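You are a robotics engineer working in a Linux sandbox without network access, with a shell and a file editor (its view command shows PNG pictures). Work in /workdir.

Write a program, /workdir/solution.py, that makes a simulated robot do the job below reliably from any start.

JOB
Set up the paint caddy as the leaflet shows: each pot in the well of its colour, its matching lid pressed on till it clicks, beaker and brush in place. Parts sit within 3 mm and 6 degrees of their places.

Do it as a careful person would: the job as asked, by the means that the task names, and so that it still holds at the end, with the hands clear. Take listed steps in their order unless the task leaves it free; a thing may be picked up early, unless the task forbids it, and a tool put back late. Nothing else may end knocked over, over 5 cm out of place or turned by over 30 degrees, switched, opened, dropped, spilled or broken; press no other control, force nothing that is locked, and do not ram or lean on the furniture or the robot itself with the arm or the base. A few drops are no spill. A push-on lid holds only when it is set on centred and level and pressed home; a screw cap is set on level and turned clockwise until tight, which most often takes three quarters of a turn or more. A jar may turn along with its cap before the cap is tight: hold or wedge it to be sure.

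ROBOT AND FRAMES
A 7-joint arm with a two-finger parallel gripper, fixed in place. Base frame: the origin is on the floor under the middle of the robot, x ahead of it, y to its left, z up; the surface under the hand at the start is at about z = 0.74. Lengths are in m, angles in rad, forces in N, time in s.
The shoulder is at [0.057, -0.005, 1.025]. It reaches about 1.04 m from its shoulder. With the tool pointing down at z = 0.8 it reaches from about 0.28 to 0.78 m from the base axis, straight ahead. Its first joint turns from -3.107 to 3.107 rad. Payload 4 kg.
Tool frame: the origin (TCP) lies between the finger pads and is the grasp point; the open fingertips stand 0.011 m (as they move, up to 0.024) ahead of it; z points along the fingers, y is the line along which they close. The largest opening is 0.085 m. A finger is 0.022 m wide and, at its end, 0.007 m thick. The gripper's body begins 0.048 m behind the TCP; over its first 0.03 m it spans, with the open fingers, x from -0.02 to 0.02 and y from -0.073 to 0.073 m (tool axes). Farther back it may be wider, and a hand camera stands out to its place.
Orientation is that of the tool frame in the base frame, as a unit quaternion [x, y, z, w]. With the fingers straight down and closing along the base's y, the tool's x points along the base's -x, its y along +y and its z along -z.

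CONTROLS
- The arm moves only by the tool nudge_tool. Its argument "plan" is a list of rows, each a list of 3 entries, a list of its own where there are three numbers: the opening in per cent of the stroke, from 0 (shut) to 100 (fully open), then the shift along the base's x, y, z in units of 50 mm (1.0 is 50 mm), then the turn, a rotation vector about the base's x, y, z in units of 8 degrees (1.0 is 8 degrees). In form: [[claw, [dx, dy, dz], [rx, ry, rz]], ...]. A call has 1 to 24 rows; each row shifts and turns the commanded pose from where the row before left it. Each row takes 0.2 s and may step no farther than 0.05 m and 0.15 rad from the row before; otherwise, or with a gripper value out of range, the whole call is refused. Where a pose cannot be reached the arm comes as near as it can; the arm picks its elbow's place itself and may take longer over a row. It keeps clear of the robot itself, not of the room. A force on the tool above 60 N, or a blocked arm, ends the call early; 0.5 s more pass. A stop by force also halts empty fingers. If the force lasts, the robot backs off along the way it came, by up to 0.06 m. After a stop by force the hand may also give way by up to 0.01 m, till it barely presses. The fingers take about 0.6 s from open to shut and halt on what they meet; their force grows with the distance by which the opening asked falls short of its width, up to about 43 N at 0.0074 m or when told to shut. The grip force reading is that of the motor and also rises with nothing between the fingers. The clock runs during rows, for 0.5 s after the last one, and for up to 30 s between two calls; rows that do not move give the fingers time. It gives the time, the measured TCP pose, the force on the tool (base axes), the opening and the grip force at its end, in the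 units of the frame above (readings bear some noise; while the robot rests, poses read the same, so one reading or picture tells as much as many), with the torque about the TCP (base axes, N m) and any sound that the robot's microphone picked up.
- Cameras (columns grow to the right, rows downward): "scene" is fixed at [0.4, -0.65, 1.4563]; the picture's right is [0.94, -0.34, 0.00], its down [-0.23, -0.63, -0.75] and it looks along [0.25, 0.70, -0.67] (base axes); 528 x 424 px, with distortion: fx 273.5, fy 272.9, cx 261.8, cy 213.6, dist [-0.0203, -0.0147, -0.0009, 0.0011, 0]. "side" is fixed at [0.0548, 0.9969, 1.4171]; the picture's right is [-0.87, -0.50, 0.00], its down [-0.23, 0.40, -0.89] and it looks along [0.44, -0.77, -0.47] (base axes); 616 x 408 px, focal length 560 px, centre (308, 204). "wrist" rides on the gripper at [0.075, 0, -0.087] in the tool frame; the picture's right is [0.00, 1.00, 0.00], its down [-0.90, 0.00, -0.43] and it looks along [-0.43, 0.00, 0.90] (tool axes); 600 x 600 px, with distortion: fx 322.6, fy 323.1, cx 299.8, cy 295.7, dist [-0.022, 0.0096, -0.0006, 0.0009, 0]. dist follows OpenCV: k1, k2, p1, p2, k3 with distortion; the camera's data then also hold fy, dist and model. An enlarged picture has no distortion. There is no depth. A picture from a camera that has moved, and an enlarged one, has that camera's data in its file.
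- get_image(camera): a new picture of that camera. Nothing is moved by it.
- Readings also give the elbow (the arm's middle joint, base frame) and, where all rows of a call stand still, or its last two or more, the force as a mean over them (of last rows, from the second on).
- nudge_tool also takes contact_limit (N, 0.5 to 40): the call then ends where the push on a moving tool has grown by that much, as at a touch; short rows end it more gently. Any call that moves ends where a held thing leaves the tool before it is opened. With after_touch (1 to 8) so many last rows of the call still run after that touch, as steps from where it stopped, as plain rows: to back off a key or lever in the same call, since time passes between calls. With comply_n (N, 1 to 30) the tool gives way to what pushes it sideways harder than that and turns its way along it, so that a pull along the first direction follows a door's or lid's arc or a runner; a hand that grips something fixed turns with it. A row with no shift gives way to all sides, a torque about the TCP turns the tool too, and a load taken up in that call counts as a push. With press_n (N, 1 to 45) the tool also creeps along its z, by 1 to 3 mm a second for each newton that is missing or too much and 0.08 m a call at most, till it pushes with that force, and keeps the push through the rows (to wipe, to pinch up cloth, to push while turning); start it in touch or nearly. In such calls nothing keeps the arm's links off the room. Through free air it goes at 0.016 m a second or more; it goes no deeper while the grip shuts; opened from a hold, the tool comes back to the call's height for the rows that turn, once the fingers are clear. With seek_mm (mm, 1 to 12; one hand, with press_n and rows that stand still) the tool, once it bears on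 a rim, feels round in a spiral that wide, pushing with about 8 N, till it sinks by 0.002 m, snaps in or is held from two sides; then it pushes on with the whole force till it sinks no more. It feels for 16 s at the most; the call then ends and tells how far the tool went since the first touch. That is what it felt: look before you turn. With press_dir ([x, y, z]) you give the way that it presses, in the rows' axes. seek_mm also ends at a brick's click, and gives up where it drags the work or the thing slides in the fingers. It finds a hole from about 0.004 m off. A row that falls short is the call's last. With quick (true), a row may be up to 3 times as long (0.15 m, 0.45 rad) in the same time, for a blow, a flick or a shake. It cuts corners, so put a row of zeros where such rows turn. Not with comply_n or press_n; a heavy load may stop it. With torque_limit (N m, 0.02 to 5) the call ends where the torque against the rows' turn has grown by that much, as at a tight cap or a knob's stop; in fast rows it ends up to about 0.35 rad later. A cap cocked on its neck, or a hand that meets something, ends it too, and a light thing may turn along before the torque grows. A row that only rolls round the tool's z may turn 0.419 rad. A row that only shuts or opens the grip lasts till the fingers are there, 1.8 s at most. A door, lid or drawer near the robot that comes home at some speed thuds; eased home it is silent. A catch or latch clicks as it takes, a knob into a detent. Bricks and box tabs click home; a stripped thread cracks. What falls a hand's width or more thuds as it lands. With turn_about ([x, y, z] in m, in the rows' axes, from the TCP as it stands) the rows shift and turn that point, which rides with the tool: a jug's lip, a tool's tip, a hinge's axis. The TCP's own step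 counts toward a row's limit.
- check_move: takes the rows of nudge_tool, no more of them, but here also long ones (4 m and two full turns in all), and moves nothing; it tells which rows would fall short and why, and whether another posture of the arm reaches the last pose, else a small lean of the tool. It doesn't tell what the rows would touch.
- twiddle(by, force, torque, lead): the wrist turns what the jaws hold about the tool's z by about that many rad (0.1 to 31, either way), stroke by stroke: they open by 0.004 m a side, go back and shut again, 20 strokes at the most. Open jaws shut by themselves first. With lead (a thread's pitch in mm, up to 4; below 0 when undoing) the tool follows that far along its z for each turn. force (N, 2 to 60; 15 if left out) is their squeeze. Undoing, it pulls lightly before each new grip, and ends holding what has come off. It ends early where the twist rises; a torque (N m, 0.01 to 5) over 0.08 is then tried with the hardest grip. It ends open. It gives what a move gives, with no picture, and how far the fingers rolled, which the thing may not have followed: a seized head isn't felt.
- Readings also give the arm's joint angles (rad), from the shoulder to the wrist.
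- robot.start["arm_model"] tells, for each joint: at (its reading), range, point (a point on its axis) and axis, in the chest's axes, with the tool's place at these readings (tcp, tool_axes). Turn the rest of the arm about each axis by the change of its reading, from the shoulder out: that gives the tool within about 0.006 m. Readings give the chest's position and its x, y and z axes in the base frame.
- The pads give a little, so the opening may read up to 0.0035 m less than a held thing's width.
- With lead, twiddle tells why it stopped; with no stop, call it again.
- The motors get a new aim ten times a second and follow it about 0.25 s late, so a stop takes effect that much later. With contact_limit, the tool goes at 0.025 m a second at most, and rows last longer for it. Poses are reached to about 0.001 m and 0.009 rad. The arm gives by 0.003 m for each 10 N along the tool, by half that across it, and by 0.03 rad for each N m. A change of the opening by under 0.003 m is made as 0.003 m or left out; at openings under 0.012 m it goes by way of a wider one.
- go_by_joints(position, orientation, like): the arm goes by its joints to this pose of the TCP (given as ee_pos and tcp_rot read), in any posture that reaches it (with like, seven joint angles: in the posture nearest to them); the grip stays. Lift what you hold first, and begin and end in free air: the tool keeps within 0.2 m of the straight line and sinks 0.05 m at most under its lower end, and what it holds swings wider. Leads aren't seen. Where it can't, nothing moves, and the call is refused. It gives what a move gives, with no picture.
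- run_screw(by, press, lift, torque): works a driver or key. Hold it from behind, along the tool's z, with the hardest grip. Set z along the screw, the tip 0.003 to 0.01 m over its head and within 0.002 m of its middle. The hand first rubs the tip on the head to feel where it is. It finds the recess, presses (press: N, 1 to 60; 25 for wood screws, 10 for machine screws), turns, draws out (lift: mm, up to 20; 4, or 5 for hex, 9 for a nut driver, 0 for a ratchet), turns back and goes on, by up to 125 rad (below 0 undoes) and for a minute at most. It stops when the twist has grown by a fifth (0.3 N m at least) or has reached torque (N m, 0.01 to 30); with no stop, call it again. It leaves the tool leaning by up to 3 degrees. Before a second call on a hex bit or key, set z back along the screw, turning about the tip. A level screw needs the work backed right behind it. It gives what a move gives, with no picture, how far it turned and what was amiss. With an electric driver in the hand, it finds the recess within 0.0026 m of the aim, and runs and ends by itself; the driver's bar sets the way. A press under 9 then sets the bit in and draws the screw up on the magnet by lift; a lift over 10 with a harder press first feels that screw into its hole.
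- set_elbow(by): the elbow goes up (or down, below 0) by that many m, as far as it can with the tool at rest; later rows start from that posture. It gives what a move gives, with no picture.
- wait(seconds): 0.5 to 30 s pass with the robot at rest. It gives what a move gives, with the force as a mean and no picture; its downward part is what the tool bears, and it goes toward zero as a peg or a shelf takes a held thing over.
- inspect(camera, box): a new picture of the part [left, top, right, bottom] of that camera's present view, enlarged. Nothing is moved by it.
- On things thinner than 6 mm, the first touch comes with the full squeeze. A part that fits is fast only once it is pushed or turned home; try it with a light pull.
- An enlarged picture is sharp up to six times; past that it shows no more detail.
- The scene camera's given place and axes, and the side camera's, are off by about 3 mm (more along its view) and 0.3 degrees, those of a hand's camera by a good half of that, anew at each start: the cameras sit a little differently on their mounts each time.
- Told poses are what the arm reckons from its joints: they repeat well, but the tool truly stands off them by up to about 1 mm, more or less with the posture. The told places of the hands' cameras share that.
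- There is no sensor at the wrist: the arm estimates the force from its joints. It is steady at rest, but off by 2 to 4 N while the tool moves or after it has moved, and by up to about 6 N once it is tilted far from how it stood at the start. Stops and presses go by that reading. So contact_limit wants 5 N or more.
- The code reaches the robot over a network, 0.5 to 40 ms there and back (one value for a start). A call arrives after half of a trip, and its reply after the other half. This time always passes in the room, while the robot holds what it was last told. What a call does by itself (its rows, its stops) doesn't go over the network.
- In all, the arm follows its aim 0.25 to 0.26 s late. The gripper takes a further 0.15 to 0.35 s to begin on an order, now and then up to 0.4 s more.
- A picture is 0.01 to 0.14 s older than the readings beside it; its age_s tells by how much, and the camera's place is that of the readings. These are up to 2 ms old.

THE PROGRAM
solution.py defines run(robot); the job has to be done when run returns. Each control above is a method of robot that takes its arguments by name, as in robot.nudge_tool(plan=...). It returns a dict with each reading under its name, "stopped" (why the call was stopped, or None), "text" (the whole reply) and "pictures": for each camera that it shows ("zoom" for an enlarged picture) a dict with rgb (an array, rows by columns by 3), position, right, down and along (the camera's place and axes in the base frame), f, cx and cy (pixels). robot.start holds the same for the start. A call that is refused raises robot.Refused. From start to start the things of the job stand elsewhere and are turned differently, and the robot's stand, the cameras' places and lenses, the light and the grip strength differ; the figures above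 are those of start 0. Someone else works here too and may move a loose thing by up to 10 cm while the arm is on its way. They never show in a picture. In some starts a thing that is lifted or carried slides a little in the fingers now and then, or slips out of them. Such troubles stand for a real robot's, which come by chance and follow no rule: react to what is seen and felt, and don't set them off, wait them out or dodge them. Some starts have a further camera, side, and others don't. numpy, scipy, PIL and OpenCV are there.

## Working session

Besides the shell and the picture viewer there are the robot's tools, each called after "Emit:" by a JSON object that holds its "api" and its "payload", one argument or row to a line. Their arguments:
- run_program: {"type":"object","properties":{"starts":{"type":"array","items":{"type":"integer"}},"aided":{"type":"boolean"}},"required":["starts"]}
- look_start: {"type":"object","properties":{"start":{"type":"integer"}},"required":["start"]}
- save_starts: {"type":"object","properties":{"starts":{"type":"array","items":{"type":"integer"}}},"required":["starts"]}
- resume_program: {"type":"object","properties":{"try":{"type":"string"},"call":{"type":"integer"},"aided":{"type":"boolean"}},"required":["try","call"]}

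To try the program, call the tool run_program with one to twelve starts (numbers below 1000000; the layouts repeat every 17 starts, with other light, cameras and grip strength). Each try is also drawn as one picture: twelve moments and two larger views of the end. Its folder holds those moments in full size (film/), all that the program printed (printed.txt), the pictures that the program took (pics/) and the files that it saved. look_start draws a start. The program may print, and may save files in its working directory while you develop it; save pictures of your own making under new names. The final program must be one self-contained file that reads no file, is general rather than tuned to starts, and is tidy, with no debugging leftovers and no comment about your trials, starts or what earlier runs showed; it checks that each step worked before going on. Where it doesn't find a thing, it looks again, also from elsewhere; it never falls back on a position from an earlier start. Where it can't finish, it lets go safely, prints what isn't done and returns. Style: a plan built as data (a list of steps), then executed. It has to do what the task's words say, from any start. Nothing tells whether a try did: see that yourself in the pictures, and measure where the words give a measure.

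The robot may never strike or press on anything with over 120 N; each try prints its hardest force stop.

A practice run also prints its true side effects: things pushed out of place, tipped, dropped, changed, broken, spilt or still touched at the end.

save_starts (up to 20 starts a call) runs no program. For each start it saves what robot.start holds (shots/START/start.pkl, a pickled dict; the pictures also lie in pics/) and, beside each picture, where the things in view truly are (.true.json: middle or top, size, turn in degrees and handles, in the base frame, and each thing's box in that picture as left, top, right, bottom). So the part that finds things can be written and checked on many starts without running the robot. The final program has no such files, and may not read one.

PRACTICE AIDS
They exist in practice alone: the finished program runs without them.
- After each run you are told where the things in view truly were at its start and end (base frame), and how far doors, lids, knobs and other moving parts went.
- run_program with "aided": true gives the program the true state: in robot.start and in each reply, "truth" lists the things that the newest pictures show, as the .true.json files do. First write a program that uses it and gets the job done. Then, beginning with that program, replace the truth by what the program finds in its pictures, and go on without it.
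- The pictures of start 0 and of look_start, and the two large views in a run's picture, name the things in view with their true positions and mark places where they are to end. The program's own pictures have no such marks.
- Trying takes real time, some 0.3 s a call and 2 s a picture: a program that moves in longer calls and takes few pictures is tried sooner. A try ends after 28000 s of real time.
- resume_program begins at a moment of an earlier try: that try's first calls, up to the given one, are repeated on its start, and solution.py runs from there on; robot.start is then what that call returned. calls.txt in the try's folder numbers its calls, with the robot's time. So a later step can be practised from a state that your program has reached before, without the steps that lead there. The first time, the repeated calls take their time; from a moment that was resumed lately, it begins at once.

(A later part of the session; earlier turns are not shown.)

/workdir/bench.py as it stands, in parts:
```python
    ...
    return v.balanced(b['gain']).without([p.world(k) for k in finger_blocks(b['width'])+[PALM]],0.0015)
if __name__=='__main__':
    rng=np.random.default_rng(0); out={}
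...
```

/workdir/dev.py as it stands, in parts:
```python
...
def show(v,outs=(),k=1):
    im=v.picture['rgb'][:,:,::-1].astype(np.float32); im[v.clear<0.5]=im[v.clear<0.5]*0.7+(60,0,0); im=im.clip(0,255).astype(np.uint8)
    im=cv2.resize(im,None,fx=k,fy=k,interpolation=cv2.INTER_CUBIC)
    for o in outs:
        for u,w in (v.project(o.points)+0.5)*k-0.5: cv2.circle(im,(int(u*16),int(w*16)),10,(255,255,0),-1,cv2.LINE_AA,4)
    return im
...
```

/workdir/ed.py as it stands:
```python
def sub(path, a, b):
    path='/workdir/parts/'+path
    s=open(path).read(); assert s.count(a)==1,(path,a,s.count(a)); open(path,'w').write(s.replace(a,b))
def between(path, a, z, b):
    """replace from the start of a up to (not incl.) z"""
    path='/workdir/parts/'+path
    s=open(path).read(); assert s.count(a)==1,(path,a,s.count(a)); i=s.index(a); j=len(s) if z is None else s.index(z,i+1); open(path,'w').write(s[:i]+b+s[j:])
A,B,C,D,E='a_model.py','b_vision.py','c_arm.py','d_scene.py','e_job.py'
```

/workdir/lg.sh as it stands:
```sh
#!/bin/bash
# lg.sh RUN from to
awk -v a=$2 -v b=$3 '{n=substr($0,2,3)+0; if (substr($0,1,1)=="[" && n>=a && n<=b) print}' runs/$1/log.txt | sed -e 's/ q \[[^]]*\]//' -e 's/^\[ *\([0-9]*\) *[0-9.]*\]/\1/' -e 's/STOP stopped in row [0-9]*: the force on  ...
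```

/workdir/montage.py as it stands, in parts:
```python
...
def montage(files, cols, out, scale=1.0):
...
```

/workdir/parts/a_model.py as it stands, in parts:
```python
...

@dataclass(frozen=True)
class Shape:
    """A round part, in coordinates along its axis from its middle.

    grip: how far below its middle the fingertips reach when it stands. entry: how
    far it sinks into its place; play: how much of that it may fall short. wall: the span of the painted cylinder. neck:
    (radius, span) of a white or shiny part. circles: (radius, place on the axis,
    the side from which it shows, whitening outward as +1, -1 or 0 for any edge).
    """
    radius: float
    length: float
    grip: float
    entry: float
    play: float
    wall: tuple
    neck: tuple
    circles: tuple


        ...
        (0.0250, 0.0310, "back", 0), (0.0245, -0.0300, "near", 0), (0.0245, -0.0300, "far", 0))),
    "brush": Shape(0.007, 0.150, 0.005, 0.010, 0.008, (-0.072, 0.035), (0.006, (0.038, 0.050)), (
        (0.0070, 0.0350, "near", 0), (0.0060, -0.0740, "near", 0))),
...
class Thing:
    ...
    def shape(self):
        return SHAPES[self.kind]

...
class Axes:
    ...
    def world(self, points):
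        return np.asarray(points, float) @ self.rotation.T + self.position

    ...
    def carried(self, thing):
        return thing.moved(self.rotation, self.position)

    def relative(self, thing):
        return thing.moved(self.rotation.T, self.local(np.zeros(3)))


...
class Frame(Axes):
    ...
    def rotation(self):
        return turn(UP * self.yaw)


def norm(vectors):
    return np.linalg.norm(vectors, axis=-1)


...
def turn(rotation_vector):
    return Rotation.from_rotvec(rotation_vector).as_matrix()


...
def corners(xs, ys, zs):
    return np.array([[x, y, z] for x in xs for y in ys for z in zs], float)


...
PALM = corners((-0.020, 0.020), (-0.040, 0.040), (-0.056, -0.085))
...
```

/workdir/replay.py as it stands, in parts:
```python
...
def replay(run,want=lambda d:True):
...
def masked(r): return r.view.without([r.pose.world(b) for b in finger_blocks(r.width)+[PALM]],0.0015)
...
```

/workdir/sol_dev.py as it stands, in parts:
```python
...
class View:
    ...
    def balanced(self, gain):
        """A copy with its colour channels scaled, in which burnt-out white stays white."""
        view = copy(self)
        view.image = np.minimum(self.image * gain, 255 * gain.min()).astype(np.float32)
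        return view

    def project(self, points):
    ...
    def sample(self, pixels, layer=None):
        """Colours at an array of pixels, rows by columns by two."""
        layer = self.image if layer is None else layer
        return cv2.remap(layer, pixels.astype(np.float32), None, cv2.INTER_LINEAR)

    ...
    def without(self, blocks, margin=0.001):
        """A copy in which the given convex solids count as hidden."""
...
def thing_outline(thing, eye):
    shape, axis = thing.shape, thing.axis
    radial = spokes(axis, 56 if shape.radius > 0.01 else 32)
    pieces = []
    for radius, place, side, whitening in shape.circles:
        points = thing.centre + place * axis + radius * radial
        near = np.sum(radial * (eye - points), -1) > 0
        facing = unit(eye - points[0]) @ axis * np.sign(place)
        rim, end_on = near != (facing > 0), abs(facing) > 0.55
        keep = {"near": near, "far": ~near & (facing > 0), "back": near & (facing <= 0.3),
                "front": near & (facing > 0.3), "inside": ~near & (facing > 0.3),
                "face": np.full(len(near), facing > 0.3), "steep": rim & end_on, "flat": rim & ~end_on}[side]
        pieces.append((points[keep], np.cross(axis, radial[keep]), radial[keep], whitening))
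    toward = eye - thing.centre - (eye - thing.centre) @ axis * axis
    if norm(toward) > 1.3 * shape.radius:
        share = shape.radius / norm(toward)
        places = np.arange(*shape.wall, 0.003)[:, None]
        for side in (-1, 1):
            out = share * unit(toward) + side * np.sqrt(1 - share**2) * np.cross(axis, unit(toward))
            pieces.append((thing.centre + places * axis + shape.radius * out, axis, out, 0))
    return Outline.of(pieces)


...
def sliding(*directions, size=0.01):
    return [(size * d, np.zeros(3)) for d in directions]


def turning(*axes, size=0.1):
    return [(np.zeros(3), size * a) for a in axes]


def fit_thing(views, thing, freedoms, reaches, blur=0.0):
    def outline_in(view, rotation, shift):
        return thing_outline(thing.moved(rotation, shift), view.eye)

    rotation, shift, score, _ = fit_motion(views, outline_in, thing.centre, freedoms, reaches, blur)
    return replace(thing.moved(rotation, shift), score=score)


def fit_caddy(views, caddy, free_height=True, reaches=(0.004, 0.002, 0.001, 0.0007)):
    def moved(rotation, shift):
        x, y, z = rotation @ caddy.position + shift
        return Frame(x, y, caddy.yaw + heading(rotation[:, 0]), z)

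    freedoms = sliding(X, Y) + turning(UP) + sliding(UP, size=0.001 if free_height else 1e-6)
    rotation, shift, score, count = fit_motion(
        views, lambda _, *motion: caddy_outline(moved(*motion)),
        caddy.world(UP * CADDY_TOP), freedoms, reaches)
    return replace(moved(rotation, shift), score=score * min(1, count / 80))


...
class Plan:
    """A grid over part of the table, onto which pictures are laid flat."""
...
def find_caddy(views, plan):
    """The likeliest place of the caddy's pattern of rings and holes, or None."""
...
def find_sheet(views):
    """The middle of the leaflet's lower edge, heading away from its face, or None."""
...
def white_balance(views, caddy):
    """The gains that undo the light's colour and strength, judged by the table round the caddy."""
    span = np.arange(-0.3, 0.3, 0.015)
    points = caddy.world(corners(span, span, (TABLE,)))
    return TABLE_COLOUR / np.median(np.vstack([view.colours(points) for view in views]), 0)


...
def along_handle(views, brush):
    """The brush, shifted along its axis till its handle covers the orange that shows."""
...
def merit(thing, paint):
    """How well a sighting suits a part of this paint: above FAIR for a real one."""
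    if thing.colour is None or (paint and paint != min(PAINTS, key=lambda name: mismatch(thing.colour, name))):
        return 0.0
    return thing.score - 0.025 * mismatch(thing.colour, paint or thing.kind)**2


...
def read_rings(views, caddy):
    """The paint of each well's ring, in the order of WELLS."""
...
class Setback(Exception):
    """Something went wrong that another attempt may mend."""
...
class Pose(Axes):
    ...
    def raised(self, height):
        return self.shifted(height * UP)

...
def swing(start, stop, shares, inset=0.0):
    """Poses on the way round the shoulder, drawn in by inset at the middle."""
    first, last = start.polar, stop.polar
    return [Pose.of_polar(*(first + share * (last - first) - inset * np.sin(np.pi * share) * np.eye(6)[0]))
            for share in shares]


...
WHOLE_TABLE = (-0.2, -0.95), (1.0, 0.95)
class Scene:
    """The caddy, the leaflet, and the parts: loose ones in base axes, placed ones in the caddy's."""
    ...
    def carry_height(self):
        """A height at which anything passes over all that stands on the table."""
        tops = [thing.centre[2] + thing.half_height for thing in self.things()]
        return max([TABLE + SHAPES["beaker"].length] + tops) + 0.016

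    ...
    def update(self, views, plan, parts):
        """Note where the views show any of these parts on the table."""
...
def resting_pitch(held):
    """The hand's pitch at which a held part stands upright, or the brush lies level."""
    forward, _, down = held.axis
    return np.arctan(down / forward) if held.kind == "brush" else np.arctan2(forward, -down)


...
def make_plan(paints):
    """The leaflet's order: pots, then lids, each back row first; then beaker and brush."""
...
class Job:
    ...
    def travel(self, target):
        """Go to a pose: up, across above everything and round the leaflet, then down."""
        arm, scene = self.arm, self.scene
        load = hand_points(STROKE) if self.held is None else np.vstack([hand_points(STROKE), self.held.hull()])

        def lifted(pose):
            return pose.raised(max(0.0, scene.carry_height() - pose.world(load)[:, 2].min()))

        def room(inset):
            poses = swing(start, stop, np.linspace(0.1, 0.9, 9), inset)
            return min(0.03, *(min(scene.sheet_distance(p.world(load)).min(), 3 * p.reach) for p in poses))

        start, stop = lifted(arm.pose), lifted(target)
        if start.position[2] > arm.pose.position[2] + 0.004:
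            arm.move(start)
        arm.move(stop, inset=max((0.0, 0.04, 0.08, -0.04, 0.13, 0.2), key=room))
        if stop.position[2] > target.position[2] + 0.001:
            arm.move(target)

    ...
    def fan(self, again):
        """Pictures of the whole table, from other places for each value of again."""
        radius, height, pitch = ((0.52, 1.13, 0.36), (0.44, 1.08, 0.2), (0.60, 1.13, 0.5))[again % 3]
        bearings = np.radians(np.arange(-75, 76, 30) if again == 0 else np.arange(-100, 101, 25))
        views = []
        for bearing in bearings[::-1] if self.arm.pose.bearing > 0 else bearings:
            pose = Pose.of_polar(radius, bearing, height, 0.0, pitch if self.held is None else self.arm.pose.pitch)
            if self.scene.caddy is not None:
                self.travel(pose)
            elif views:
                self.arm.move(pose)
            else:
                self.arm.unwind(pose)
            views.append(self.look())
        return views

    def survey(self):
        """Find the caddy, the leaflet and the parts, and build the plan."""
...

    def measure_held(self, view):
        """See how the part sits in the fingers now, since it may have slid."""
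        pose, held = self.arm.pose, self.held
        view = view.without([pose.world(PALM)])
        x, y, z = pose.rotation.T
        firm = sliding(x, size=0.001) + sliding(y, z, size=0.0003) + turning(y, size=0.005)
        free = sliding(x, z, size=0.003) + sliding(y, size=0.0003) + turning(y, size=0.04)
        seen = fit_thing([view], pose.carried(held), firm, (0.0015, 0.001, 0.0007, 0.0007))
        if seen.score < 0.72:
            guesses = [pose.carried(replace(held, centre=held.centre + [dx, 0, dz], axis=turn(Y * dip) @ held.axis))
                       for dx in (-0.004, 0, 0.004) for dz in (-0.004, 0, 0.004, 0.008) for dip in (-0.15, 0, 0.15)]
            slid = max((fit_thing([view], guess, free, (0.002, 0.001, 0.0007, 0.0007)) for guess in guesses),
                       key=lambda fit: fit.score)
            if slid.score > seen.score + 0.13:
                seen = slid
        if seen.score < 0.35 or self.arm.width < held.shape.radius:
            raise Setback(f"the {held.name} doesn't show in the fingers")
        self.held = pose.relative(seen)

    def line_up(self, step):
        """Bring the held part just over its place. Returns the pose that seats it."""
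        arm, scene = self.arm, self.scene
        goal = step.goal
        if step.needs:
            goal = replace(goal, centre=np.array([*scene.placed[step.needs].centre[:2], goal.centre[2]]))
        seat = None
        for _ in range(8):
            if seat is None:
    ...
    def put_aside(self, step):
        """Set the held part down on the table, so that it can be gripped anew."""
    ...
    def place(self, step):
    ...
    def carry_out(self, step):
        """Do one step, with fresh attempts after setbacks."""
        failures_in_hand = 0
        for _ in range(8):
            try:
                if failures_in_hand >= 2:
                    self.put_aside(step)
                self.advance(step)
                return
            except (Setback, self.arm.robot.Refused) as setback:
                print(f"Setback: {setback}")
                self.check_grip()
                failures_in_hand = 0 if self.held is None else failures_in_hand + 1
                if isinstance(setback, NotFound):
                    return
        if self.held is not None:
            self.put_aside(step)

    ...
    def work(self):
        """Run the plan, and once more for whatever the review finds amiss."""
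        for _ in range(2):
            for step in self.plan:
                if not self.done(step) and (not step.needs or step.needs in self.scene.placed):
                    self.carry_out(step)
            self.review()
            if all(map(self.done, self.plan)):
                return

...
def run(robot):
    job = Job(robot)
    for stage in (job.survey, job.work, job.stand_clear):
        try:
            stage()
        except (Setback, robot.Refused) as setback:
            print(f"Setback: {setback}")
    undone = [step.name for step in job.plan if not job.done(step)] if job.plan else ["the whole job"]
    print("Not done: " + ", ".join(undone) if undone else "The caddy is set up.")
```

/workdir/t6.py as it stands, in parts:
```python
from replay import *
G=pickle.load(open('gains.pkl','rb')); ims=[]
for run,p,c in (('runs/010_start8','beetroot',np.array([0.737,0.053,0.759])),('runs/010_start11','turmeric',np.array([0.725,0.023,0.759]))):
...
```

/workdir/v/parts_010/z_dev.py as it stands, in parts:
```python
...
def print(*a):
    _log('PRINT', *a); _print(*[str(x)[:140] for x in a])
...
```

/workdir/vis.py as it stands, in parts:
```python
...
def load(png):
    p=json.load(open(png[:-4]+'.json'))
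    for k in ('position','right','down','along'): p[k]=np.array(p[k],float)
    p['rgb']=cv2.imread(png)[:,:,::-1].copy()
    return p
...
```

```bash
cd /workdir && cat > /tmp/e3.py <<'EOF'
from ed import *
between(A,'    grip: how far below its middle','    """\n    radius','''    grip: how far below its middle the fingertips reach when it stands. entry: how
    far it sinks into its place. play: how much of that it may fall short. wall: the
    span of the painted cylinder. neck: (radius, span) of a white or shiny part.
    circles: (radius, place on the axis, the side from which it shows, whitening
    outward as +1, -1 or 0 for any edge).
''')
sub(E,'pitch if self.held is None else self.arm.pose.pitch)\n            if','pitch)\n            if')
sub(E,'''        def lifted(pose):
            return pose.raised(max(0.0, scene.carry_height() - pose.world(load)[:, 2].min()))
''','''        def lack(pose):
            return max(0.0, scene.carry_height() - pose.world(load)[:, 2].min())
''')
sub(E,'''        start, stop = lifted(arm.pose), lifted(target)
''','''        start, stop = arm.pose.raised(lack(arm.pose)), target.raised(lack(target))
        sag = max(map(lack, swing(start, stop, np.linspace(0, 1, 7))))
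        start, stop = start.raised(sag), stop.raised(sag)
''')
sub(E,'''                if failures_in_hand >= 2:
                    self.put_aside(step)
''','''                if failures_in_hand >= 2:
                    failures_in_hand = 0
                    self.put_aside(step)
''')
sub(E,'''        """Run the plan, and once more for whatever the review finds amiss."""
''','''        """Build the plan and run it, and once more for whatever the review finds amiss."""
        self.survey()
''')
sub(E,'for stage in (job.survey, job.work, job.stand_clear):','for stage in (job.work, job.stand_clear):')
EOF
PYTHONPATH=. python3 /tmp/e3.py && cat > t12.py <<'EOF'
from replay import *
G=pickle.load(open('gains.pkl','rb')); ims=[]
for run in sorted(glob.glob('runs/010_start*')):
    R=list(replay(run,lambda d:d['caller'][-1:]==['line_up'] and d['held'] and d['held']['kind']=='brush').values())
    for r in R[:2]:
        v=r.view.balanced(G[run]).without([r.pose.world(PALM)]); held=R[0].held; x,y,z=r.pose.rotation.T
        firm = sliding(x, size=0.001) + sliding(y, z, size=0.0003) + turning(y, size=0.005)
        free = sliding(x, z, size=0.003) + sliding(y, size=0.0003) + turning(y, size=0.04)
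        mid = sliding(x, size=0.003) + sliding(y,z, size=0.0003) + turning(y, size=0.04)
        g=r.pose.carried(held); a=along_handle([v],g)
        f=lambda t:'%s %.1f sc%.2f'%((1000*(r.pose.relative(t).centre-held.centre))[[0,2]].round(1),np.degrees(resting_pitch(r.pose.relative(t))-resting_pitch(held)),t.score)
        F=[fit_thing([v],g,fr,(0.0015,0.001,0.0007,0.0007)) for fr in (firm,mid,free)]
        print(run[9:],held.axis.round(2)[[0,2]],'along %.0f'%(1000*(a.centre-g.centre)@g.axis),' | '.join(map(f,F)))
        if r is R[0] and len(ims)<6 or run.endswith('16') and r is R[0]: ims.append(cv2.resize(show(v,[thing_outline(F[0],v.eye)],2)[100:1150,450:750],None,fx=.6,fy=.6,interpolation=cv2.INTER_AREA))
montage(ims,7,'v/a.png')
EOF
python3 t12.py
```

```text
start10 [-0.99 -0.12] along -41 [-0.2 -0.1] 0.0 sc0.49 | [ 0.  -0.1] 2.2 sc0.59 | [-0.  -0.2] 1.9 sc0.60
start10 [-0.99 -0.12] along 1 [-0.2 -0.1] 0.0 sc0.61 | [-0.1 -0.2] 1.5 sc0.66 | [-0.2 -1. ] -0.1 sc0.67
start11 [0.97 0.24] along -1 [-0.1 -0. ] 0.0 sc0.43 | [0. 0.] -0.3 sc0.43 | [-0.2  0.4] 0.0 sc0.46
start11 [0.97 0.24] along -1 [-0.1 -0.1] 0.1 sc0.45 | [0.1 0. ] -0.8 sc0.45 | [-0.6  1.7] -0.3 sc0.39
start12 [ 1. -0.] along -4 [0.2 0.1] -0.1 sc0.64 | [0.2 0. ] -0.2 sc0.61 | [0.2 0.1] -0.2 sc0.60
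start12 [ 1. -0.] along -3 [ 0.1 -0. ] 0.0 sc0.66 | [ 0.1 -0. ] 0.0 sc0.66 | [ 0.3 -0.2] -0.1 sc0.66
start14 [-1.  0.] along 2 [-0.2 -0.1] -0.0 sc0.59 | [-0.4 -0.1] 1.8 sc0.59 | [-0.1 -1.9] -0.9 sc0.71
start14 [-1.  0.] along 2 [-0.3 -0.1] -0.0 sc0.60 | [-0.5 -0.1] 1.8 sc0.62 | [-0.2 -1.4] -0.4 sc0.70
start16 [-0.97 -0.24] along 0 [0.1 0. ] 0.0 sc0.43 | [0.1 0. ] 0.3 sc0.47 | [ 0.2 -1.3] 0.8 sc0.54
start16 [-0.97 -0.24] along 0 [0.1 0. ] 0.0 sc0.49 | [0.2 0. ] 0.8 sc0.51 | [-0.2 -2. ] -2.0 sc0.57
start5 [1. 0.] along -50 [-0.7 -0.1] -0.0 sc0.71 | [-0.7 -0. ] -0.0 sc0.69 | [ 0.9 -2.7] -1.3 sc0.58
start5 [1. 0.] along -50 [-0.6  0.1] -0.3 sc0.62 | [-0.5 -0.1] -0.5 sc0.61 | [ 0.7 -2.1] -1.5 sc0.65
start6 [-0.97 -0.24] along 0 [-0.3 -0.2] 0.0 sc0.56 | [-0.2 -0.2] 0.6 sc0.60 | [-0.3 -0.9] -0.3 sc0.64
start6 [-0.97 -0.24] along 0 [-0.3 -0.2] 0.1 sc0.63 | [-0.1 -0.3] 1.2 sc0.69 | [-0.2 -0.8] 0.3 sc0.70
start7 [-1. -0.] along 1 [-0.1 -0.1] -0.0 sc0.61 | [-0.1 -0.2] 1.5 sc0.67 | [-0.1 -1.1] 0.1 sc0.67
start7 [-1. -0.] along 1 [-0.  -0.2] -0.0 sc0.56 | [-0.1 -0.2] 1.6 sc0.56 | [-0.  -1.2] -0.2 sc0.62
start8 [-1. -0.] along 1 [0.1 0. ] 0.1 sc0.55 | [ 0.1 -0.1] 1.6 sc0.62 | [ 0.1 -0.3] 1.2 sc0.63
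start8 [-1. -0.] along 1 [ 0.1 -0.3] 0.1 sc0.63 | [ 0.1 -0.2] 1.3 sc0.68 | [ 0.1 -1. ] -0.1 sc0.68
start9 [-1. -0.] along 1 [ 0.1 -0.1] -0.0 sc0.62 | [-0.  -0.2] 1.1 sc0.67 | [ 0.1 -1.6] -0.6 sc0.70
start9 [-1. -0.] along 1 [ 0.1 -0.1] -0.0 sc0.59 | [ 0.  -0.2] 1.5 sc0.65 | [ 0.2 -1.5] -0.6 sc0.66
```

View /workdir/v/a.png

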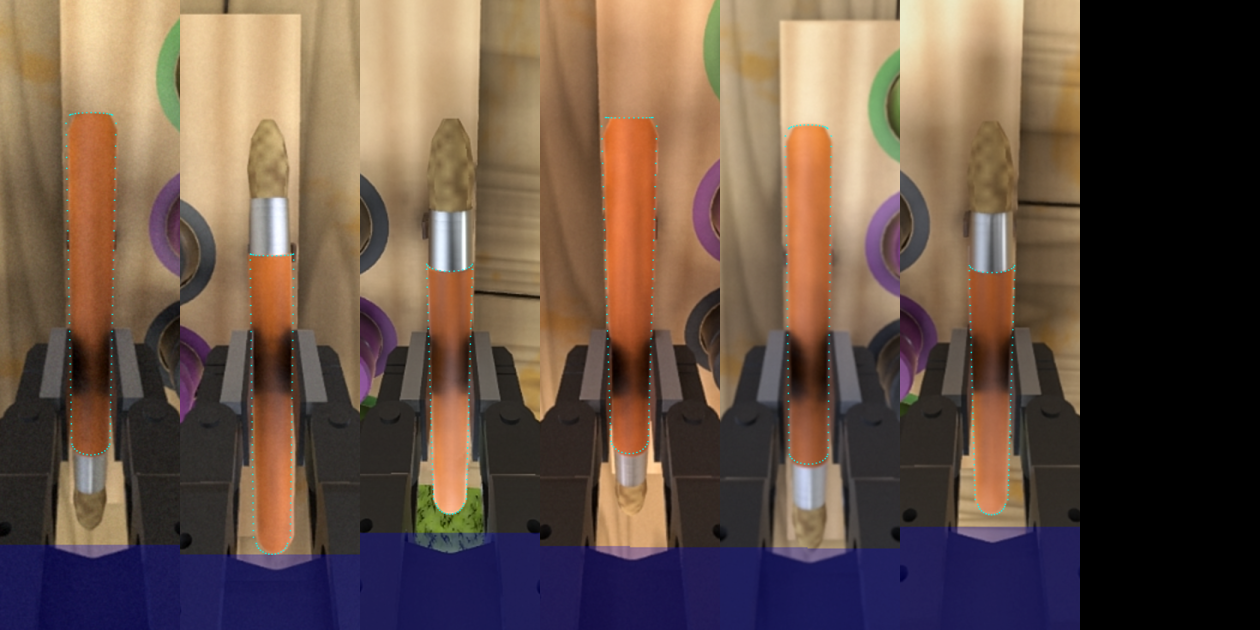

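```bash
cd /workdir && python3 summ.py runs/009_* runs/010_* | grep -E "##|slid" | cut -c1-100
```

```text
## runs/009_start1
    320 brush slid [ 0.  -0.1 -1.9] 2deg sc 0.68
## runs/009_start2
    195 cinnamon lid slid [ 0.4  0.  -0.6] 9deg sc 0.81
    315 brush slid [1.9 0.5 1.3] 8deg sc 0.67
## runs/009_start3
    278 beaker slid [-2.  -0.2  0.2] 0deg sc 0.72
## runs/009_start4
    314 brush slid [-2.5  0.2  7.4] 0deg sc 0.78
## runs/010_start10
    160 paprika lid slid [-0.3  0.2  0.2] 2deg sc 0.69
    293 brush slid [-0.1 -0.4 -3.9] 6deg sc 0.69
## runs/010_start11
    289 charcoal pot slid [0.3 0.1 4.8] 0deg sc 0.79
    440 brush slid [ 1.1  1.  -2.4] 2deg sc 0.67
## runs/010_start12
    204 spinach lid slid [-0.5  0.2  2.4] 3deg sc 0.81
## runs/010_start13
## runs/010_start14
## runs/010_start15
## runs/010_start16
    166 paprika lid slid [ 0.4  0.3 -3.8] 2deg sc 0.73
    260 cinnamon lid slid [ 0.5  0.3 -1.6] 0deg sc 0.65
    371 brush slid [-0.6 -0.5 -3.7] 8deg sc 0.63
    382 brush slid [ 0.4 -0.7 -6.3] 1deg sc 0.64
    384 brush slid [-0.2  0.9  7. ] 2deg sc 0.60
## runs/010_start5
## runs/010_start6
## runs/010_start7
## runs/010_start8
## runs/010_start9
```

```bash
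cd /workdir && ./lg.sh 009_start4 312 322 | grep -v caddy; ./lg.sh 009_start2 313 323 | grep -v caddy; cat > t13.py <<'EOF'
from replay import *
G=pickle.load(open('gains.pkl','rb'))
places=np.arange(-0.072,0.052,0.008); print('place',(1000*places).round())
for run in sorted(glob.glob('runs/010_start*')):
    R=list(replay(run,lambda d:d['caller'][-1:]==['line_up'] and d['held'] and d['held']['kind']=='brush').values())
    if not R: continue
    r=R[0]; v=r.view.balanced(G[run]); t=r.pose.carried(r.held); y=r.pose.rotation[:,1]
    off=np.arange(-0.011,0.011,0.0001); W=[];M=[]
    for p in places:
        pts=t.centre+p*t.axis+off[:,None]*y
        c=np.mean([v.sample(v.project(pts+d*t.axis)[None])[0] for d in (-0.001,0,0.001)],0); g=norm(np.gradient(c,axis=0))
        a=np.argmax(g*(off<-0.0052)*(off>-0.009)); b=np.argmax(g*(off>0.0052)*(off<0.009)); W.append((off[b]-off[a])*500); M.append((off[b]+off[a])*500)
    print(run[14:].rjust(2),int(np.sign(r.held.axis[0])),np.round(W,1),'mid',np.round(np.median(M[:6]),1),np.round(np.median(M[-6:]),1))
EOF
python3 t13.py
```

```text
312 nudge 4 p [691.9 569.9 861.4] F [-1.3 -0.6 -0.2] w 14.1 g 39 
313 nudge 22 p [500.2 165.2 861.3] F [ 0.2 -2. -1.2] w 13.6 g 39 
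314 held0 brush c [-3.5 -0. 23.2] ax [50.6 0. 26.9] sc 0.85 merit 0.83
314 held brush c [-6. 0.2 30.6] ax [50.4 -0. 27.3] sc 0.78 merit 0.75
315 nudge 2 p [501.2 167.9 831.2] F [-0.2 -2.4 -1.1] w 13.6 g 39 
316 held0 brush c [-6. 0.2 30.6] ax [50.4 -0. 27.3] sc 0.78 merit 0.75
316 held brush c [-6. 0.2 30.6] ax [50.4 -0. 27.3] sc 0.69 merit 0.66
316 seat [500.9 167.7 814.5] tw -112 pi 28.5 ro 0.0 reach 49
317 nudge 2 G p [501.3 167.9 828.8] F [ 1. -2.7 -1.3] w 13.6 g 38 
318 nudge 2 G p [500.5 168.2 825.5] F [ 0. -2.5 -0.3] w 13.6 g 39 
319 nudge 4 G p [500.9 167. 819.7] F [-0.2 -2.2 -1.6] w 13.6 g 39 
320 nudge 3 G p [501.3 168.2 813.1] F [ 0.6 -2.3 -1.5] w 13.6 g 39 
320 lower short -1.4
321 nudge 1 p [500.4 167.8 812.5] F [-0.4 -1.7 -1.8] w 25.5 g 0 
322 nudge 3 p [501.2 208.8 888.3] F [-0.2 -2.6 -1.7] w 25.3 g 0 
313 nudge 24 p [ 535.8 -497.5 860.6] F [1. 1.8 0. ] w 13.7 g 29 
314 nudge 6 p [ 493.2 -528.4 859.9] F [0.1 0.8 0.5] w 13.7 g 29 
315 held0 brush c [-1.8 -0. 22.2] ax [-55.6 -0. -14. ] sc 0.86 merit 0.81
315 held brush c [ 0.1 0.5 23.5] ax [-53.2 -0. -21.3] sc 0.67 merit 0.62
316 nudge 4 p [ 498.3 -524.7 823.9] F [0.9 1. 0.4] w 13.7 g 29 
317 held0 brush c [ 0.1 0.5 23.5] ax [-53.2 -0. -21.3] sc 0.67 merit 0.62
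317 held brush c [ 0. 0.4 23.5] ax [-53.2 -0. -21.3] sc 0.56 merit 0.51
317 seat [ 497.5 -524.3 806.8] tw -76 pi 21.8 ro 0.0 reach 58
318 nudge 2 G p [ 497.7 -524.5 821.1] F [ 0.1 0.4 -0.1] w 13.7 g 29 
319 nudge 2 G p [ 496.8 -523.9 817.8] F [ 0.4 1. -0.8] w 13.7 g 29 
320 nudge 4 G p [ 497.5 -525. 811.5] F [0.4 0.6 0.5] w 13.7 g 29 
321 nudge 3 G p [ 497. -525.5 808.9] F [-1. 0.3 3.5] w 13.7 g 29 
321 lower short 2.1
322 nudge 1 p [ 497. -525.9 808.7] F [ 0.5 1. -1. ] w 25.5 g 0 
323 nudge 3 p [ 515.7 -498.5 884.4] F [-0.5 0.5 -0.8] w 25.5 g 0 
place [-72. -64. -56. -48. -40. -32. -24. -16.  -8.  -0.   8.  16.  24.  32.  40.  48.]
10 -1 [7.2 7.6 7.5 7.5 6.7 6.9 7.7 7.6 8.1 8.9 6.4 8.8 7.3 8.1 8.4 6.3] mid -0.4 0.1
11 1 [6.8 7.  6.9 7.  8.3 8.4 7.2 8.  6.6 6.6 8.4 7.8 7.8 7.  7.5 8. ] mid 1.3 0.4
12 1 [7.  7.1 7.  8.8 8.3 7.6 7.2 7.7 6.4 8.9 8.  7.  7.  7.  5.2 6.3] mid 0.0 0.6
14 -1 [6.7 7.4 7.2 7.  6.9 7.1 7.2 7.2 8.  7.6 6.3 8.7 7.9 8.  8.4 6.4] mid -0.3 0.4
16 -1 [7.3 7.7 7.7 7.6 7.5 7.1 7.5 7.6 8.3 7.8 6.3 8.8 8.1 8.2 8.5 6.8] mid -0.7 0.1
 5 1 [7.  6.9 6.6 6.7 8.4 8.2 7.3 8.6 6.4 7.7 8.1 7.  7.1 6.5 6.5 6. ] mid 0.7 0.9
 6 -1 [7.  7.6 7.7 7.6 7.5 7.2 7.6 7.7 8.1 7.6 6.2 8.7 7.9 7.8 8.1 7.3] mid -0.4 0.2
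 7 -1 [6.7 7.2 6.9 7.2 7.3 7.  6.9 7.1 8.2 6.3 6.6 7.8 7.4 7.9 8.6 7.4] mid -0.1 0.0
 8 -1 [6.9 7.4 7.5 6.9 6.9 6.9 7.2 7.4 8.1 6.3 6.5 7.7 7.2 7.9 8.  7.6] mid -0.2 0.3
 9 -1 [6.6 7.2 7.2 7.5 7.2 7.  7.  7.2 8.3 7.6 6.4 7.6 7.4 8.  8.5 6.5] mid -0.4 0.0
```

```bash
cd /workdir && cat > /tmp/e4.py <<'EOF'
from ed import *
between(E,'    def measure_held(','    def line_up(','''    def measure_held(self, view):
        """See how the part sits in the fingers now, since it may have slid."""
        seen = fit_held(view, self.arm.pose, self.held)
        if seen.score < 0.35 or self.arm.width < seen.shape.radius:
            raise Setback(f"the {seen.name} doesn't show in the fingers")
        self.held = seen

''')
sub(B,'def fit_caddy(','''def fit_held(view, tool, held):
    """Fit a part in the fingers, in tool axes; it counts as slid only if that suits clearly better."""
    views, (x, y, z) = [view.without([tool.world(PALM)])], tool.rotation.T
    firm = sliding(x, size=0.001) + sliding(y, z, size=0.0003) + turning(y, size=0.005) + turning(z, size=0.002)
    seen = fit_thing(views, tool.carried(held), firm, (0.0015, 0.001, 0.0007, 0.0007))
    if seen.score < 0.72:
        thin = held.kind == "brush"
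        free = firm + sliding(x, size=0.003) + sliding(z, size=0.0 if thin else 0.003) + turning(y, size=0.04)
        slides = (corners(np.arange(-0.009, 0.01, 0.003), [0], [0]) if thin
                  else corners((-0.004, 0, 0.004), [0], (0, 0.004, 0.008)))
        guesses = [tool.carried(replace(held, centre=held.centre + slide, axis=turn(Y * dip) @ held.axis))
                   for slide in slides for dip in (-0.15, 0, 0.15)]
        slid = max((fit_thing(views, guess, free, (0.002, 0.001, 0.0007, 0.0007)) for guess in guesses),
                   key=lambda fit: fit.score)
        if slid.score > seen.score + (0.08 if thin else 0.13):
            seen = slid
    return tool.relative(seen)


def fit_caddy(''')
EOF
PYTHONPATH=. python3 /tmp/e4.py && cat > t14.py <<'EOF'
from replay import *
from multiprocessing import Pool
G=pickle.load(open('gains.pkl','rb'))
kinds=sys.argv[1:]
def one(run):
    out=[]; rng=np.random.default_rng(1); last=None
    for r in replay(run,lambda d:d['caller'][-1:]==['line_up'] and d['held'] and d['held']['kind'] in kinds).values():
        if r.held.name==last: continue
        last=r.held.name; v=r.view.balanced(G[run]); ref=fit_held(v,r.pose,r.held)
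        d=lambda t,u:(*(1000*(t.centre-u.centre)),np.degrees(resting_pitch(t)-resting_pitch(u)))
        out.append((run,r.n,r.held.kind,'none',d(ref,r.held),ref.score))
        for k in range(8 if r.held.kind in('brush','beaker') else 2):
            s=np.array([rng.uniform(-1,1)*(0.008 if r.held.kind=='brush' else 0.004),0,rng.uniform(0,0.002 if r.held.kind=='brush' else 0.006)])*(k%4!=3); dip=rng.uniform(-.17,.17)*(k%2)
            t=fit_held(v,r.pose,replace(ref,centre=ref.centre-s,axis=turn(Y*dip)@ref.axis)); out.append((run,r.n,r.held.kind,'slid',d(t,ref),t.score,1000*s,np.degrees(dip)))
    return out
if __name__=='__main__':
    O=sum(Pool(4).map(one,sorted(glob.glob('runs/010_start*'))),[])
    for kind in kinds:
        for m in('none','slid'):
            S=[o for o in O if o[2]==kind and o[3]==m]; e=np.abs([o[4] for o in S])
            print(kind,m,len(S),'p50',np.percentile(e,50,0).round(1),'p90',np.percentile(e,90,0).round(1),'max',e.max(0).round(1),'minscore %.2f'%min(o[5] for o in S))
            for o in sorted(S,key=lambda o:-max(abs(o[4][0]),abs(o[4][2])/2,abs(o[4][3])/3))[:3]: print('    ',o[0][14:],o[1],np.round(o[4],1),round(o[5],2),*[np.round(x,1) for x in o[6:]])
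EOF
nproc; time OMP_NUM_THREADS=1 python3 t14.py brush pot lid beaker
```

```text
2
brush none 10 p50 [0.5 0.2 0.1 0.4] p90 [6.2 0.6 0.1 7.4] max [11.6  0.7  0.2  7.5] minscore 0.53
     11 440 [-11.6   0.6  -0.   -7.5] 0.53
     8 439 [-5.6 -0.3  0.1 -7.2] 0.63
     6 297 [ 1.8  0.2 -0.1  7.4] 0.68
brush slid 80 p50 [0.6 0.1 0.6 0.9] p90 [7.9 0.2 1.3 6.1] max [16.9  0.6  1.6  9.6] minscore 0.47
     12 288 [-16.9  -0.3  -0.5  -9.4] 0.65 [7.9 0.  0.5] -0.0
     8 439 [-13.7  -0.1  -1.2   2. ] 0.62 [5.9 0.  1.3] 0.0
     11 440 [12.2  0.6 -1.3  6. ] 0.66 [-6.3  0.   1.3] -0.0
pot none 70 p50 [0.2 0.2 0.1 0.2] p90 [0.5 0.3 0.2 0.3] max [0.7 0.4 4.9 0.3] minscore 0.65
     11 289 [0.2 0.1 4.9 0.2] 0.79
     15 47 [-0.7  0.  -0.1  0.3] 0.81
     15 102 [-0.6 -0.1 -0.1  0.3] 0.79
pot slid 140 p50 [0.1 0.  0.1 0.1] p90 [0.3 0.  0.6 0.4] max [2.3 0.1 4.4 1.9] minscore 0.59
     9 65 [ 2.3  0.  -4.4  0. ] 0.59 [-1.4  0.   4.7] -0.0
     11 271 [ 0.8  0.  -1.  -0. ] 0.75 [-2.4  0.   1.6] 0.0
     5 90 [ 0.8 -0.  -1.  -0.1] 0.73 [-2.4  0.   1.6] 0.0
lid none 67 p50 [0.2 0.2 0.2 0.1] p90 [0.5 0.3 0.3 0.1] max [2.1 0.3 2.3 2.7] minscore 0.51
     16 166 [-2.1 -0.2 -0.6  0.1] 0.51
     10 160 [ 1.2  0.1 -1.2 -2.1] 0.68
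     6 186 [-1.2  0.2 -0.1  0. ] 0.62
lid slid 134 p50 [0.4 0.  0.7 0.2] p90 [0.7 0.1 1.3 1.1] max [2.5 0.4 3.2 4.6] minscore 0.57
     16 166 [ 2.5  0.4 -3.2 -2.4] 0.71 [0.7 0.  1.6] 0.0
     16 166 [ 2.5  0.4 -3.2 -2.2] 0.73 [0.1 0.  3.1] 4.9
     10 160 [-1.8  0.1  1.9  4.6] 0.72 [0.1 0.  3.1] 4.9
beaker none 12 p50 [0.2 0.2 0.1 0.2] p90 [0.4 0.3 0.3 0.3] max [1.1 0.4 0.4 0.4] minscore 0.72
     11 420 [-1.1  0.2 -0.1 -0.4] 0.8
     6 279 [ 0.4  0.3  0.2 -0.2] 0.79
     7 287 [ 0.4  0.1 -0.2 -0. ] 0.82
beaker slid 96 p50 [0.1 0.  0.1 0.1] p90 [0.2 0.  0.2 0.1] max [2.7 0.  0.6 4.2] minscore 0.64
     14 274 [-2.7 -0.   0.5  4.2] 0.75 [-2.7  0.   2.3] -3.6
     14 274 [-0.8  0.   0.1  1.4] 0.71 [-0.  0.  0.] -1.5
     16 353 [ 0.3  0.  -0.6  0.1] 0.64 [1.5 0.  1.1] -0.0
real	1m24.041s
user	2m39.193s
sys	0m1.636s
```

```bash
cd /workdir && cat > t13.py <<'EOF'
from replay import *
G=pickle.load(open('gains.pkl','rb')); ims=[]
for run in ['runs/010_start%d'%k for k in (6,8,10,14,11,12)]:
    R=list(replay(run,lambda d:d['caller'][-1:]==['line_up'] and d['held'] and d['held']['kind']=='brush').values())
    r=R[0]; v=r.view.balanced(G[run]); t=r.pose.carried(r.held); y=r.pose.rotation[:,1]
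    p=np.arange(-0.085,0.085,0.00015); off=np.arange(-0.0135,0.0135,0.00015)
    pts=t.centre+p[None,:,None]*t.axis+off[:,None,None]*y
    im=v.sample(v.project(pts),v.picture['rgb'])[:,:,::-1].copy()
    for s in (-0.007,0.007): im[np.argmin(abs(off-s)),::6]=(255,255,0)
    for s in (-0.075,0.035): im[::6,np.argmin(abs(p-s))]=(255,255,0)
    ims.append(im)
cv2.imwrite('v/a.png',np.vstack(ims))
EOF
python3 t13.py
```

```text
(no output)
```

View /workdir/v/a.png

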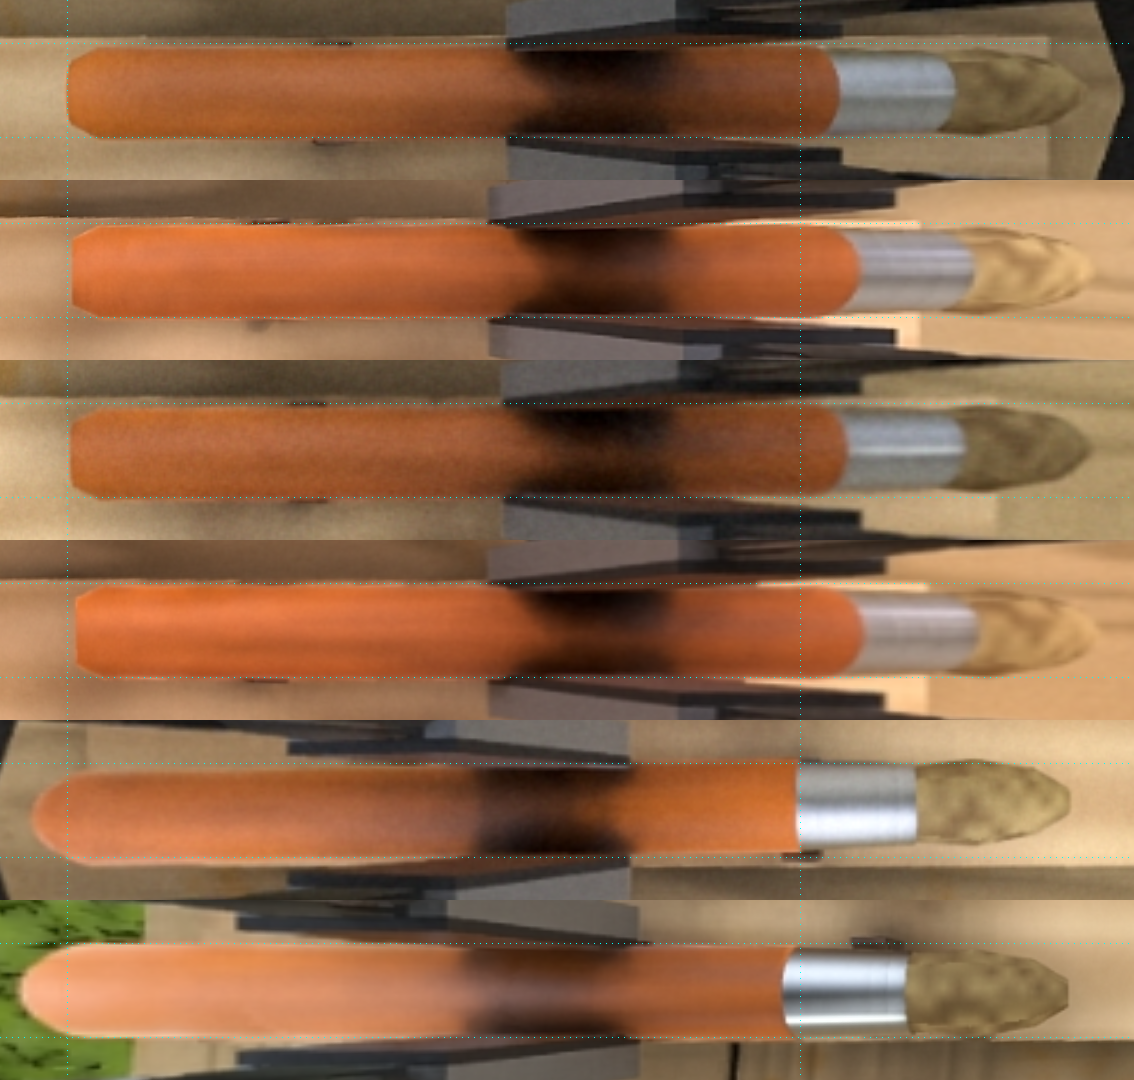

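```bash
cd /workdir && cat > /tmp/e5.py <<'EOF'
from ed import *
between(A,'    "brush": Shape(','}\n\n\n@dataclass\nclass Thing','''    "brush": Shape(0.0069, 0.150, 0.005, 0.010, 0.008, (-0.070, 0.034), (0.006, (0.038, 0.050)), (
        (0.0066, 0.0350, "joint", 1), (0.0063, 0.0520, "joint", -1), (0.0050, -0.0750, "rim", 0))),
''')
sub(A,'''    outward as +1, -1 or 0 for any edge).''','''    outward, or along the axis at a joint, as +1, -1 or 0 for any edge).''')
between(B,'        keep = {"near"','    toward = eye','''        keep = {"near": near, "joint": near, "far": ~near & (facing > 0), "back": near & (facing <= 0.3),
                "front": near & (facing > 0.3), "inside": ~near & (facing > 0.3), "rim": rim,
                "face": np.full(len(near), facing > 0.3), "steep": rim & end_on, "flat": rim & ~end_on}[side]
        outward = axis if side == "joint" else radial[keep]
        pieces.append((points[keep], np.cross(axis, radial[keep]), outward, whitening))
''')
between(B,'def fit_held(','def fit_caddy(','''def fit_held(view, tool, held):
    """Fit a part in the fingers, in tool axes; it counts as slid only if that suits clearly better."""
    views, (x, y, z) = [view.without([tool.world(PALM)])], tool.rotation.T
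    firm = sliding(x, size=0.001) + sliding(y, z, size=0.0003) + turning(y, size=0.005)
    if held.kind == "brush":
        firm += turning(z, size=0.01)
        free, slides = sliding(z, size=0.0005), corners(np.arange(-0.009, 0.01, 0.003), [0], [0])
    else:
        free, slides = sliding(z, size=0.003), corners((-0.004, 0, 0.004), [0], (0, 0.004, 0.008))
    free += firm + sliding(x, size=0.003) + turning(y, size=0.04)
    seen = fit_thing(views, tool.carried(held), firm, (0.0015, 0.001, 0.0007, 0.0007))
    if seen.score < 0.72:
        guesses = [tool.carried(replace(held, centre=held.centre + slide, axis=turn(Y * dip) @ held.axis))
                   for slide in slides for dip in (-0.15, 0, 0.15)]
        slid = max((fit_thing(views, guess, free, (0.002, 0.001, 0.0007, 0.0007)) for guess in guesses),
                   key=lambda fit: fit.score)
        if slid.score > seen.score + 0.12:
            seen = slid
    return tool.relative(seen)


''')
EOF
PYTHONPATH=. python3 /tmp/e5.py && OMP_NUM_THREADS=1 python3 t14.py brush; cat bench.py
```

```text
brush none 10 p50 [0.9 0.1 0.1 0. ] p90 [1.1 0.2 0.2 0.1] max [1.4 0.2 0.3 0.1] minscore 0.54
     14 292 [-1.4 -0.1 -0.2  0.1] 0.61
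     7 306 [-1.1 -0.2 -0.2  0. ] 0.67
     10 293 [-1.  -0.  -0.2  0.1] 0.67
brush slid 80 p50 [0.1 0.  0.7 0.7] p90 [0.5 0.3 1.7 1.9] max [7.  0.6 1.9 9.4] minscore 0.42
     12 288 [-7.   0.  -0.6  1.5] 0.42 [7.2 0.  0.6] -1.5
     11 440 [-0.  -0.1  0.  -9.4] 0.46 [-0.  0.  0.] 9.4
     8 439 [ 0.2 -0.3  0.1 -9.3] 0.55 [-0.  0.  0.] 9.4
from replay import *
import sol_dev
B=pickle.load(open('bench.pkl','rb'))
def bview(b):
    v=told_view(load(b['file'])); v.eye,v.axes=b['eye'],b['axes']; p=Pose(*b['pose'])
    return v.balanced(b['gain']).without([p.world(k) for k in finger_blocks(b['width'])+[PALM]],0.0015)
if __name__=='__main__':
    rng=np.random.default_rng(0); out={}
    for b in B:
        v=bview(b); t=Thing(**b['thing']); offs=[0.012*level(a) for a in rng.uniform(0,6.3)+np.array([0,2.1,4.2])]
        for g in (0,0.0006,0.0009):
            GRAIN[0]=g; o=out.setdefault((t.kind,g),([],[],[]))
            s=examine([v],replace(t,centre=t.centre+offs[0]/8)); o[0].append(merit(s,t.paint)); o[2].append(1000*norm(s.centre-t.centre))
            for d in offs:
                w=examine([v],replace(t,centre=t.centre+d))
                if norm(w.centre-t.centre)>0.003: o[1].append(merit(w,t.paint))
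    for k,(a,w,e) in sorted(out.items()): print(k,len(a),'true',np.percentile(a,[0,1,5,50]).round(2),'wrong',len(w),np.percentile(w,[50,90,99,100]).round(2),'err',np.percentile(e,[50,90,100]).round(1))
```

```bash
cd /workdir && python3 - <<'EOF'
s=open('bench.py').read()
s=s.replace("for g in (0,0.0006,0.0009):\n            GRAIN[0]=g; o=","for g in (0,):\n            o=")
open('bench.py','w').write(s)
EOF
cat c1.py | head -20; cat > t15.py <<'EOF'
from replay import *
from multiprocessing import Pool
def one(run):
    R=list(replay(run,lambda d:d['n']<16 or d['caller'][-1:]==['sight']).values()); S=[r for r in R if r.caller[-1:]==['survey']]
    vs=[masked(r) for r in S]; fan=vs[:6]; t0=time.time()
    caddy=find_caddy(fan,Plan(*WHOLE_TABLE)); g=white_balance(fan,caddy); vs=[v.balanced(g) for v in vs]; fan=vs[:6]
    sc=Scene(); sc.caddy=caddy; sc.sheet=find_sheet(fan); paints=read_rings(vs[6:9],fit_caddy(vs[6:9],caddy))
    sc.update(fan,Plan(*WHOLE_TABLE),[s.goal for s in make_plan(paints)])
    ref={}
    for r in R:
        if r.caller[-1:]==['sight'] and r.step in r.scene.loose: ref[r.step]=r.scene.loose[r.step]
    old=R[len(S)].scene.sheet
    bad=[(n,round(1000*norm(t.centre-ref[n].centre))) for n,t in sc.loose.items() if n in ref and (norm(t.centre-ref[n].centre)>0.006 or t.axis@ref[n].axis<.99)]
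    return f"{run[5:]} g{g.round(2)} cad {caddy.score:.2f} sheet {sc.sheet and round(sc.sheet.score,2)} d{1000*norm(sc.sheet.position-old.position):.0f} {''.join(p[0] for p in paints)} n {len(sc.loose)} low {sorted(round(float(merit(t,t.paint)),2) for t in sc.loose.values())[:3]} miss {[s.name for s in make_plan(paints) if s.name not in sc.loose]} off {bad} {time.time()-t0:.0f}s"
if __name__=='__main__':
    for l in Pool(2).map(one,sorted(glob.glob('runs/010_start*'))): print(l)
EOF
export OMP_NUM_THREADS=1; python3 bench.py; python3 t15.py
```

```text
from replay import *
import pickle
NAMES={'water beaker':('beaker',''),'chubby paintbrush':('brush','')}
for p in PAINTS: NAMES[f'{p} paint pot']=('pot',p); NAMES[f'{p} pot lid']=('lid',p)
def things_of(tr):
    out=[];cad=None
    for t in tr:
        if t['name']=='paint caddy': cad=Frame(t['centre'][0],t['centre'][1],np.radians(t['yaw']))
        elif t['name'] in NAMES:
            k,p=NAMES[t['name']]; out.append(Thing(k,np.array(t['centre'],float),level(np.radians(t['yaw'])) if k=='brush' else UP.copy(),p))
    return cad,out
def table_colour(v,centre,r=0.3):
    g=np.stack(np.meshgrid(np.arange(-r,r,0.012),np.arange(-r,r,0.012),[0]),-1).reshape(-1,3)+[centre[0],centre[1],TABLE]
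    g=g[(norm(g[:,:2])>0.35)&(norm(g[:,:2])<0.8)]
    return v.colours(g)
if __name__=='__main__':
    D=[]
    for k in list(range(17))+list(range(100,160)):
        f=f'shots/{k}/pics/000_wrist.png'; v=wview(f); cad,ths=things_of(json.load(open(f.replace('.png','.true.json')))['things'])
        ax=v.axes[:,2]; hit=v.eye+ax*(TABLE-v.eye[2])/ax[2]
('beaker', 0) 39 true [0.68 0.72 0.83 0.88] wrong 117 [0.1  0.19 0.25 0.26] err [0.2 0.6 0.8]
('brush', 0) 24 true [0.57 0.57 0.57 0.77] wrong 58 [-0.3   0.57  0.59  0.59] err [0.9 3.4 5.6]
('lid', 0) 290 true [0.42 0.45 0.55 0.78] wrong 870 [0.12 0.28 0.41 0.48] err [0.3 1.2 2.3]
('pot', 0) 295 true [-0.13  0.68  0.75  0.82] wrong 885 [0.06 0.15 0.21 0.27] err [0.2 0.8 2.4]multiprocessing.pool.RemoteTraceback: 
"""
Traceback (most recent call last):
  File "/workdir/t15.py", line 7, in one
    sc=Scene(); sc.caddy=caddy; sc.sheet=find_sheet(fan); paints=read_rings(vs[6:9],fit_caddy(vs[6:9],caddy))
                                                                                    ~~~~~~~~~^^^^^^^^^^^^^^^
  File "/workdir/sol_dev.py", line 496, in fit_caddy
    rotation, shift, score, count = fit_motion(
                                    ~~~~~~~~~~^
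  File "/workdir/sol_dev.py", line 440, in fit_motion
    slopes, misses, weights = np.vstack(slopes), np.concatenate(misses), np.concatenate(weights)
                              ~~~~~~~~~^^^^^^^^
ValueError: need at least one array to concatenate
"""

The above exception was the direct cause of the following exception:

Traceback (most recent call last):
  File "/workdir/t15.py", line 16, in <module>
    for l in Pool(2).map(one,sorted(glob.glob('runs/010_start*'))): print(l)
             ~~~~~~~~~~~^^^^^^^^^^^^^^^^^^^^^^^^^^^^^^^^^^^^^^^^^^
ValueError: need at least one array to concatenate
```

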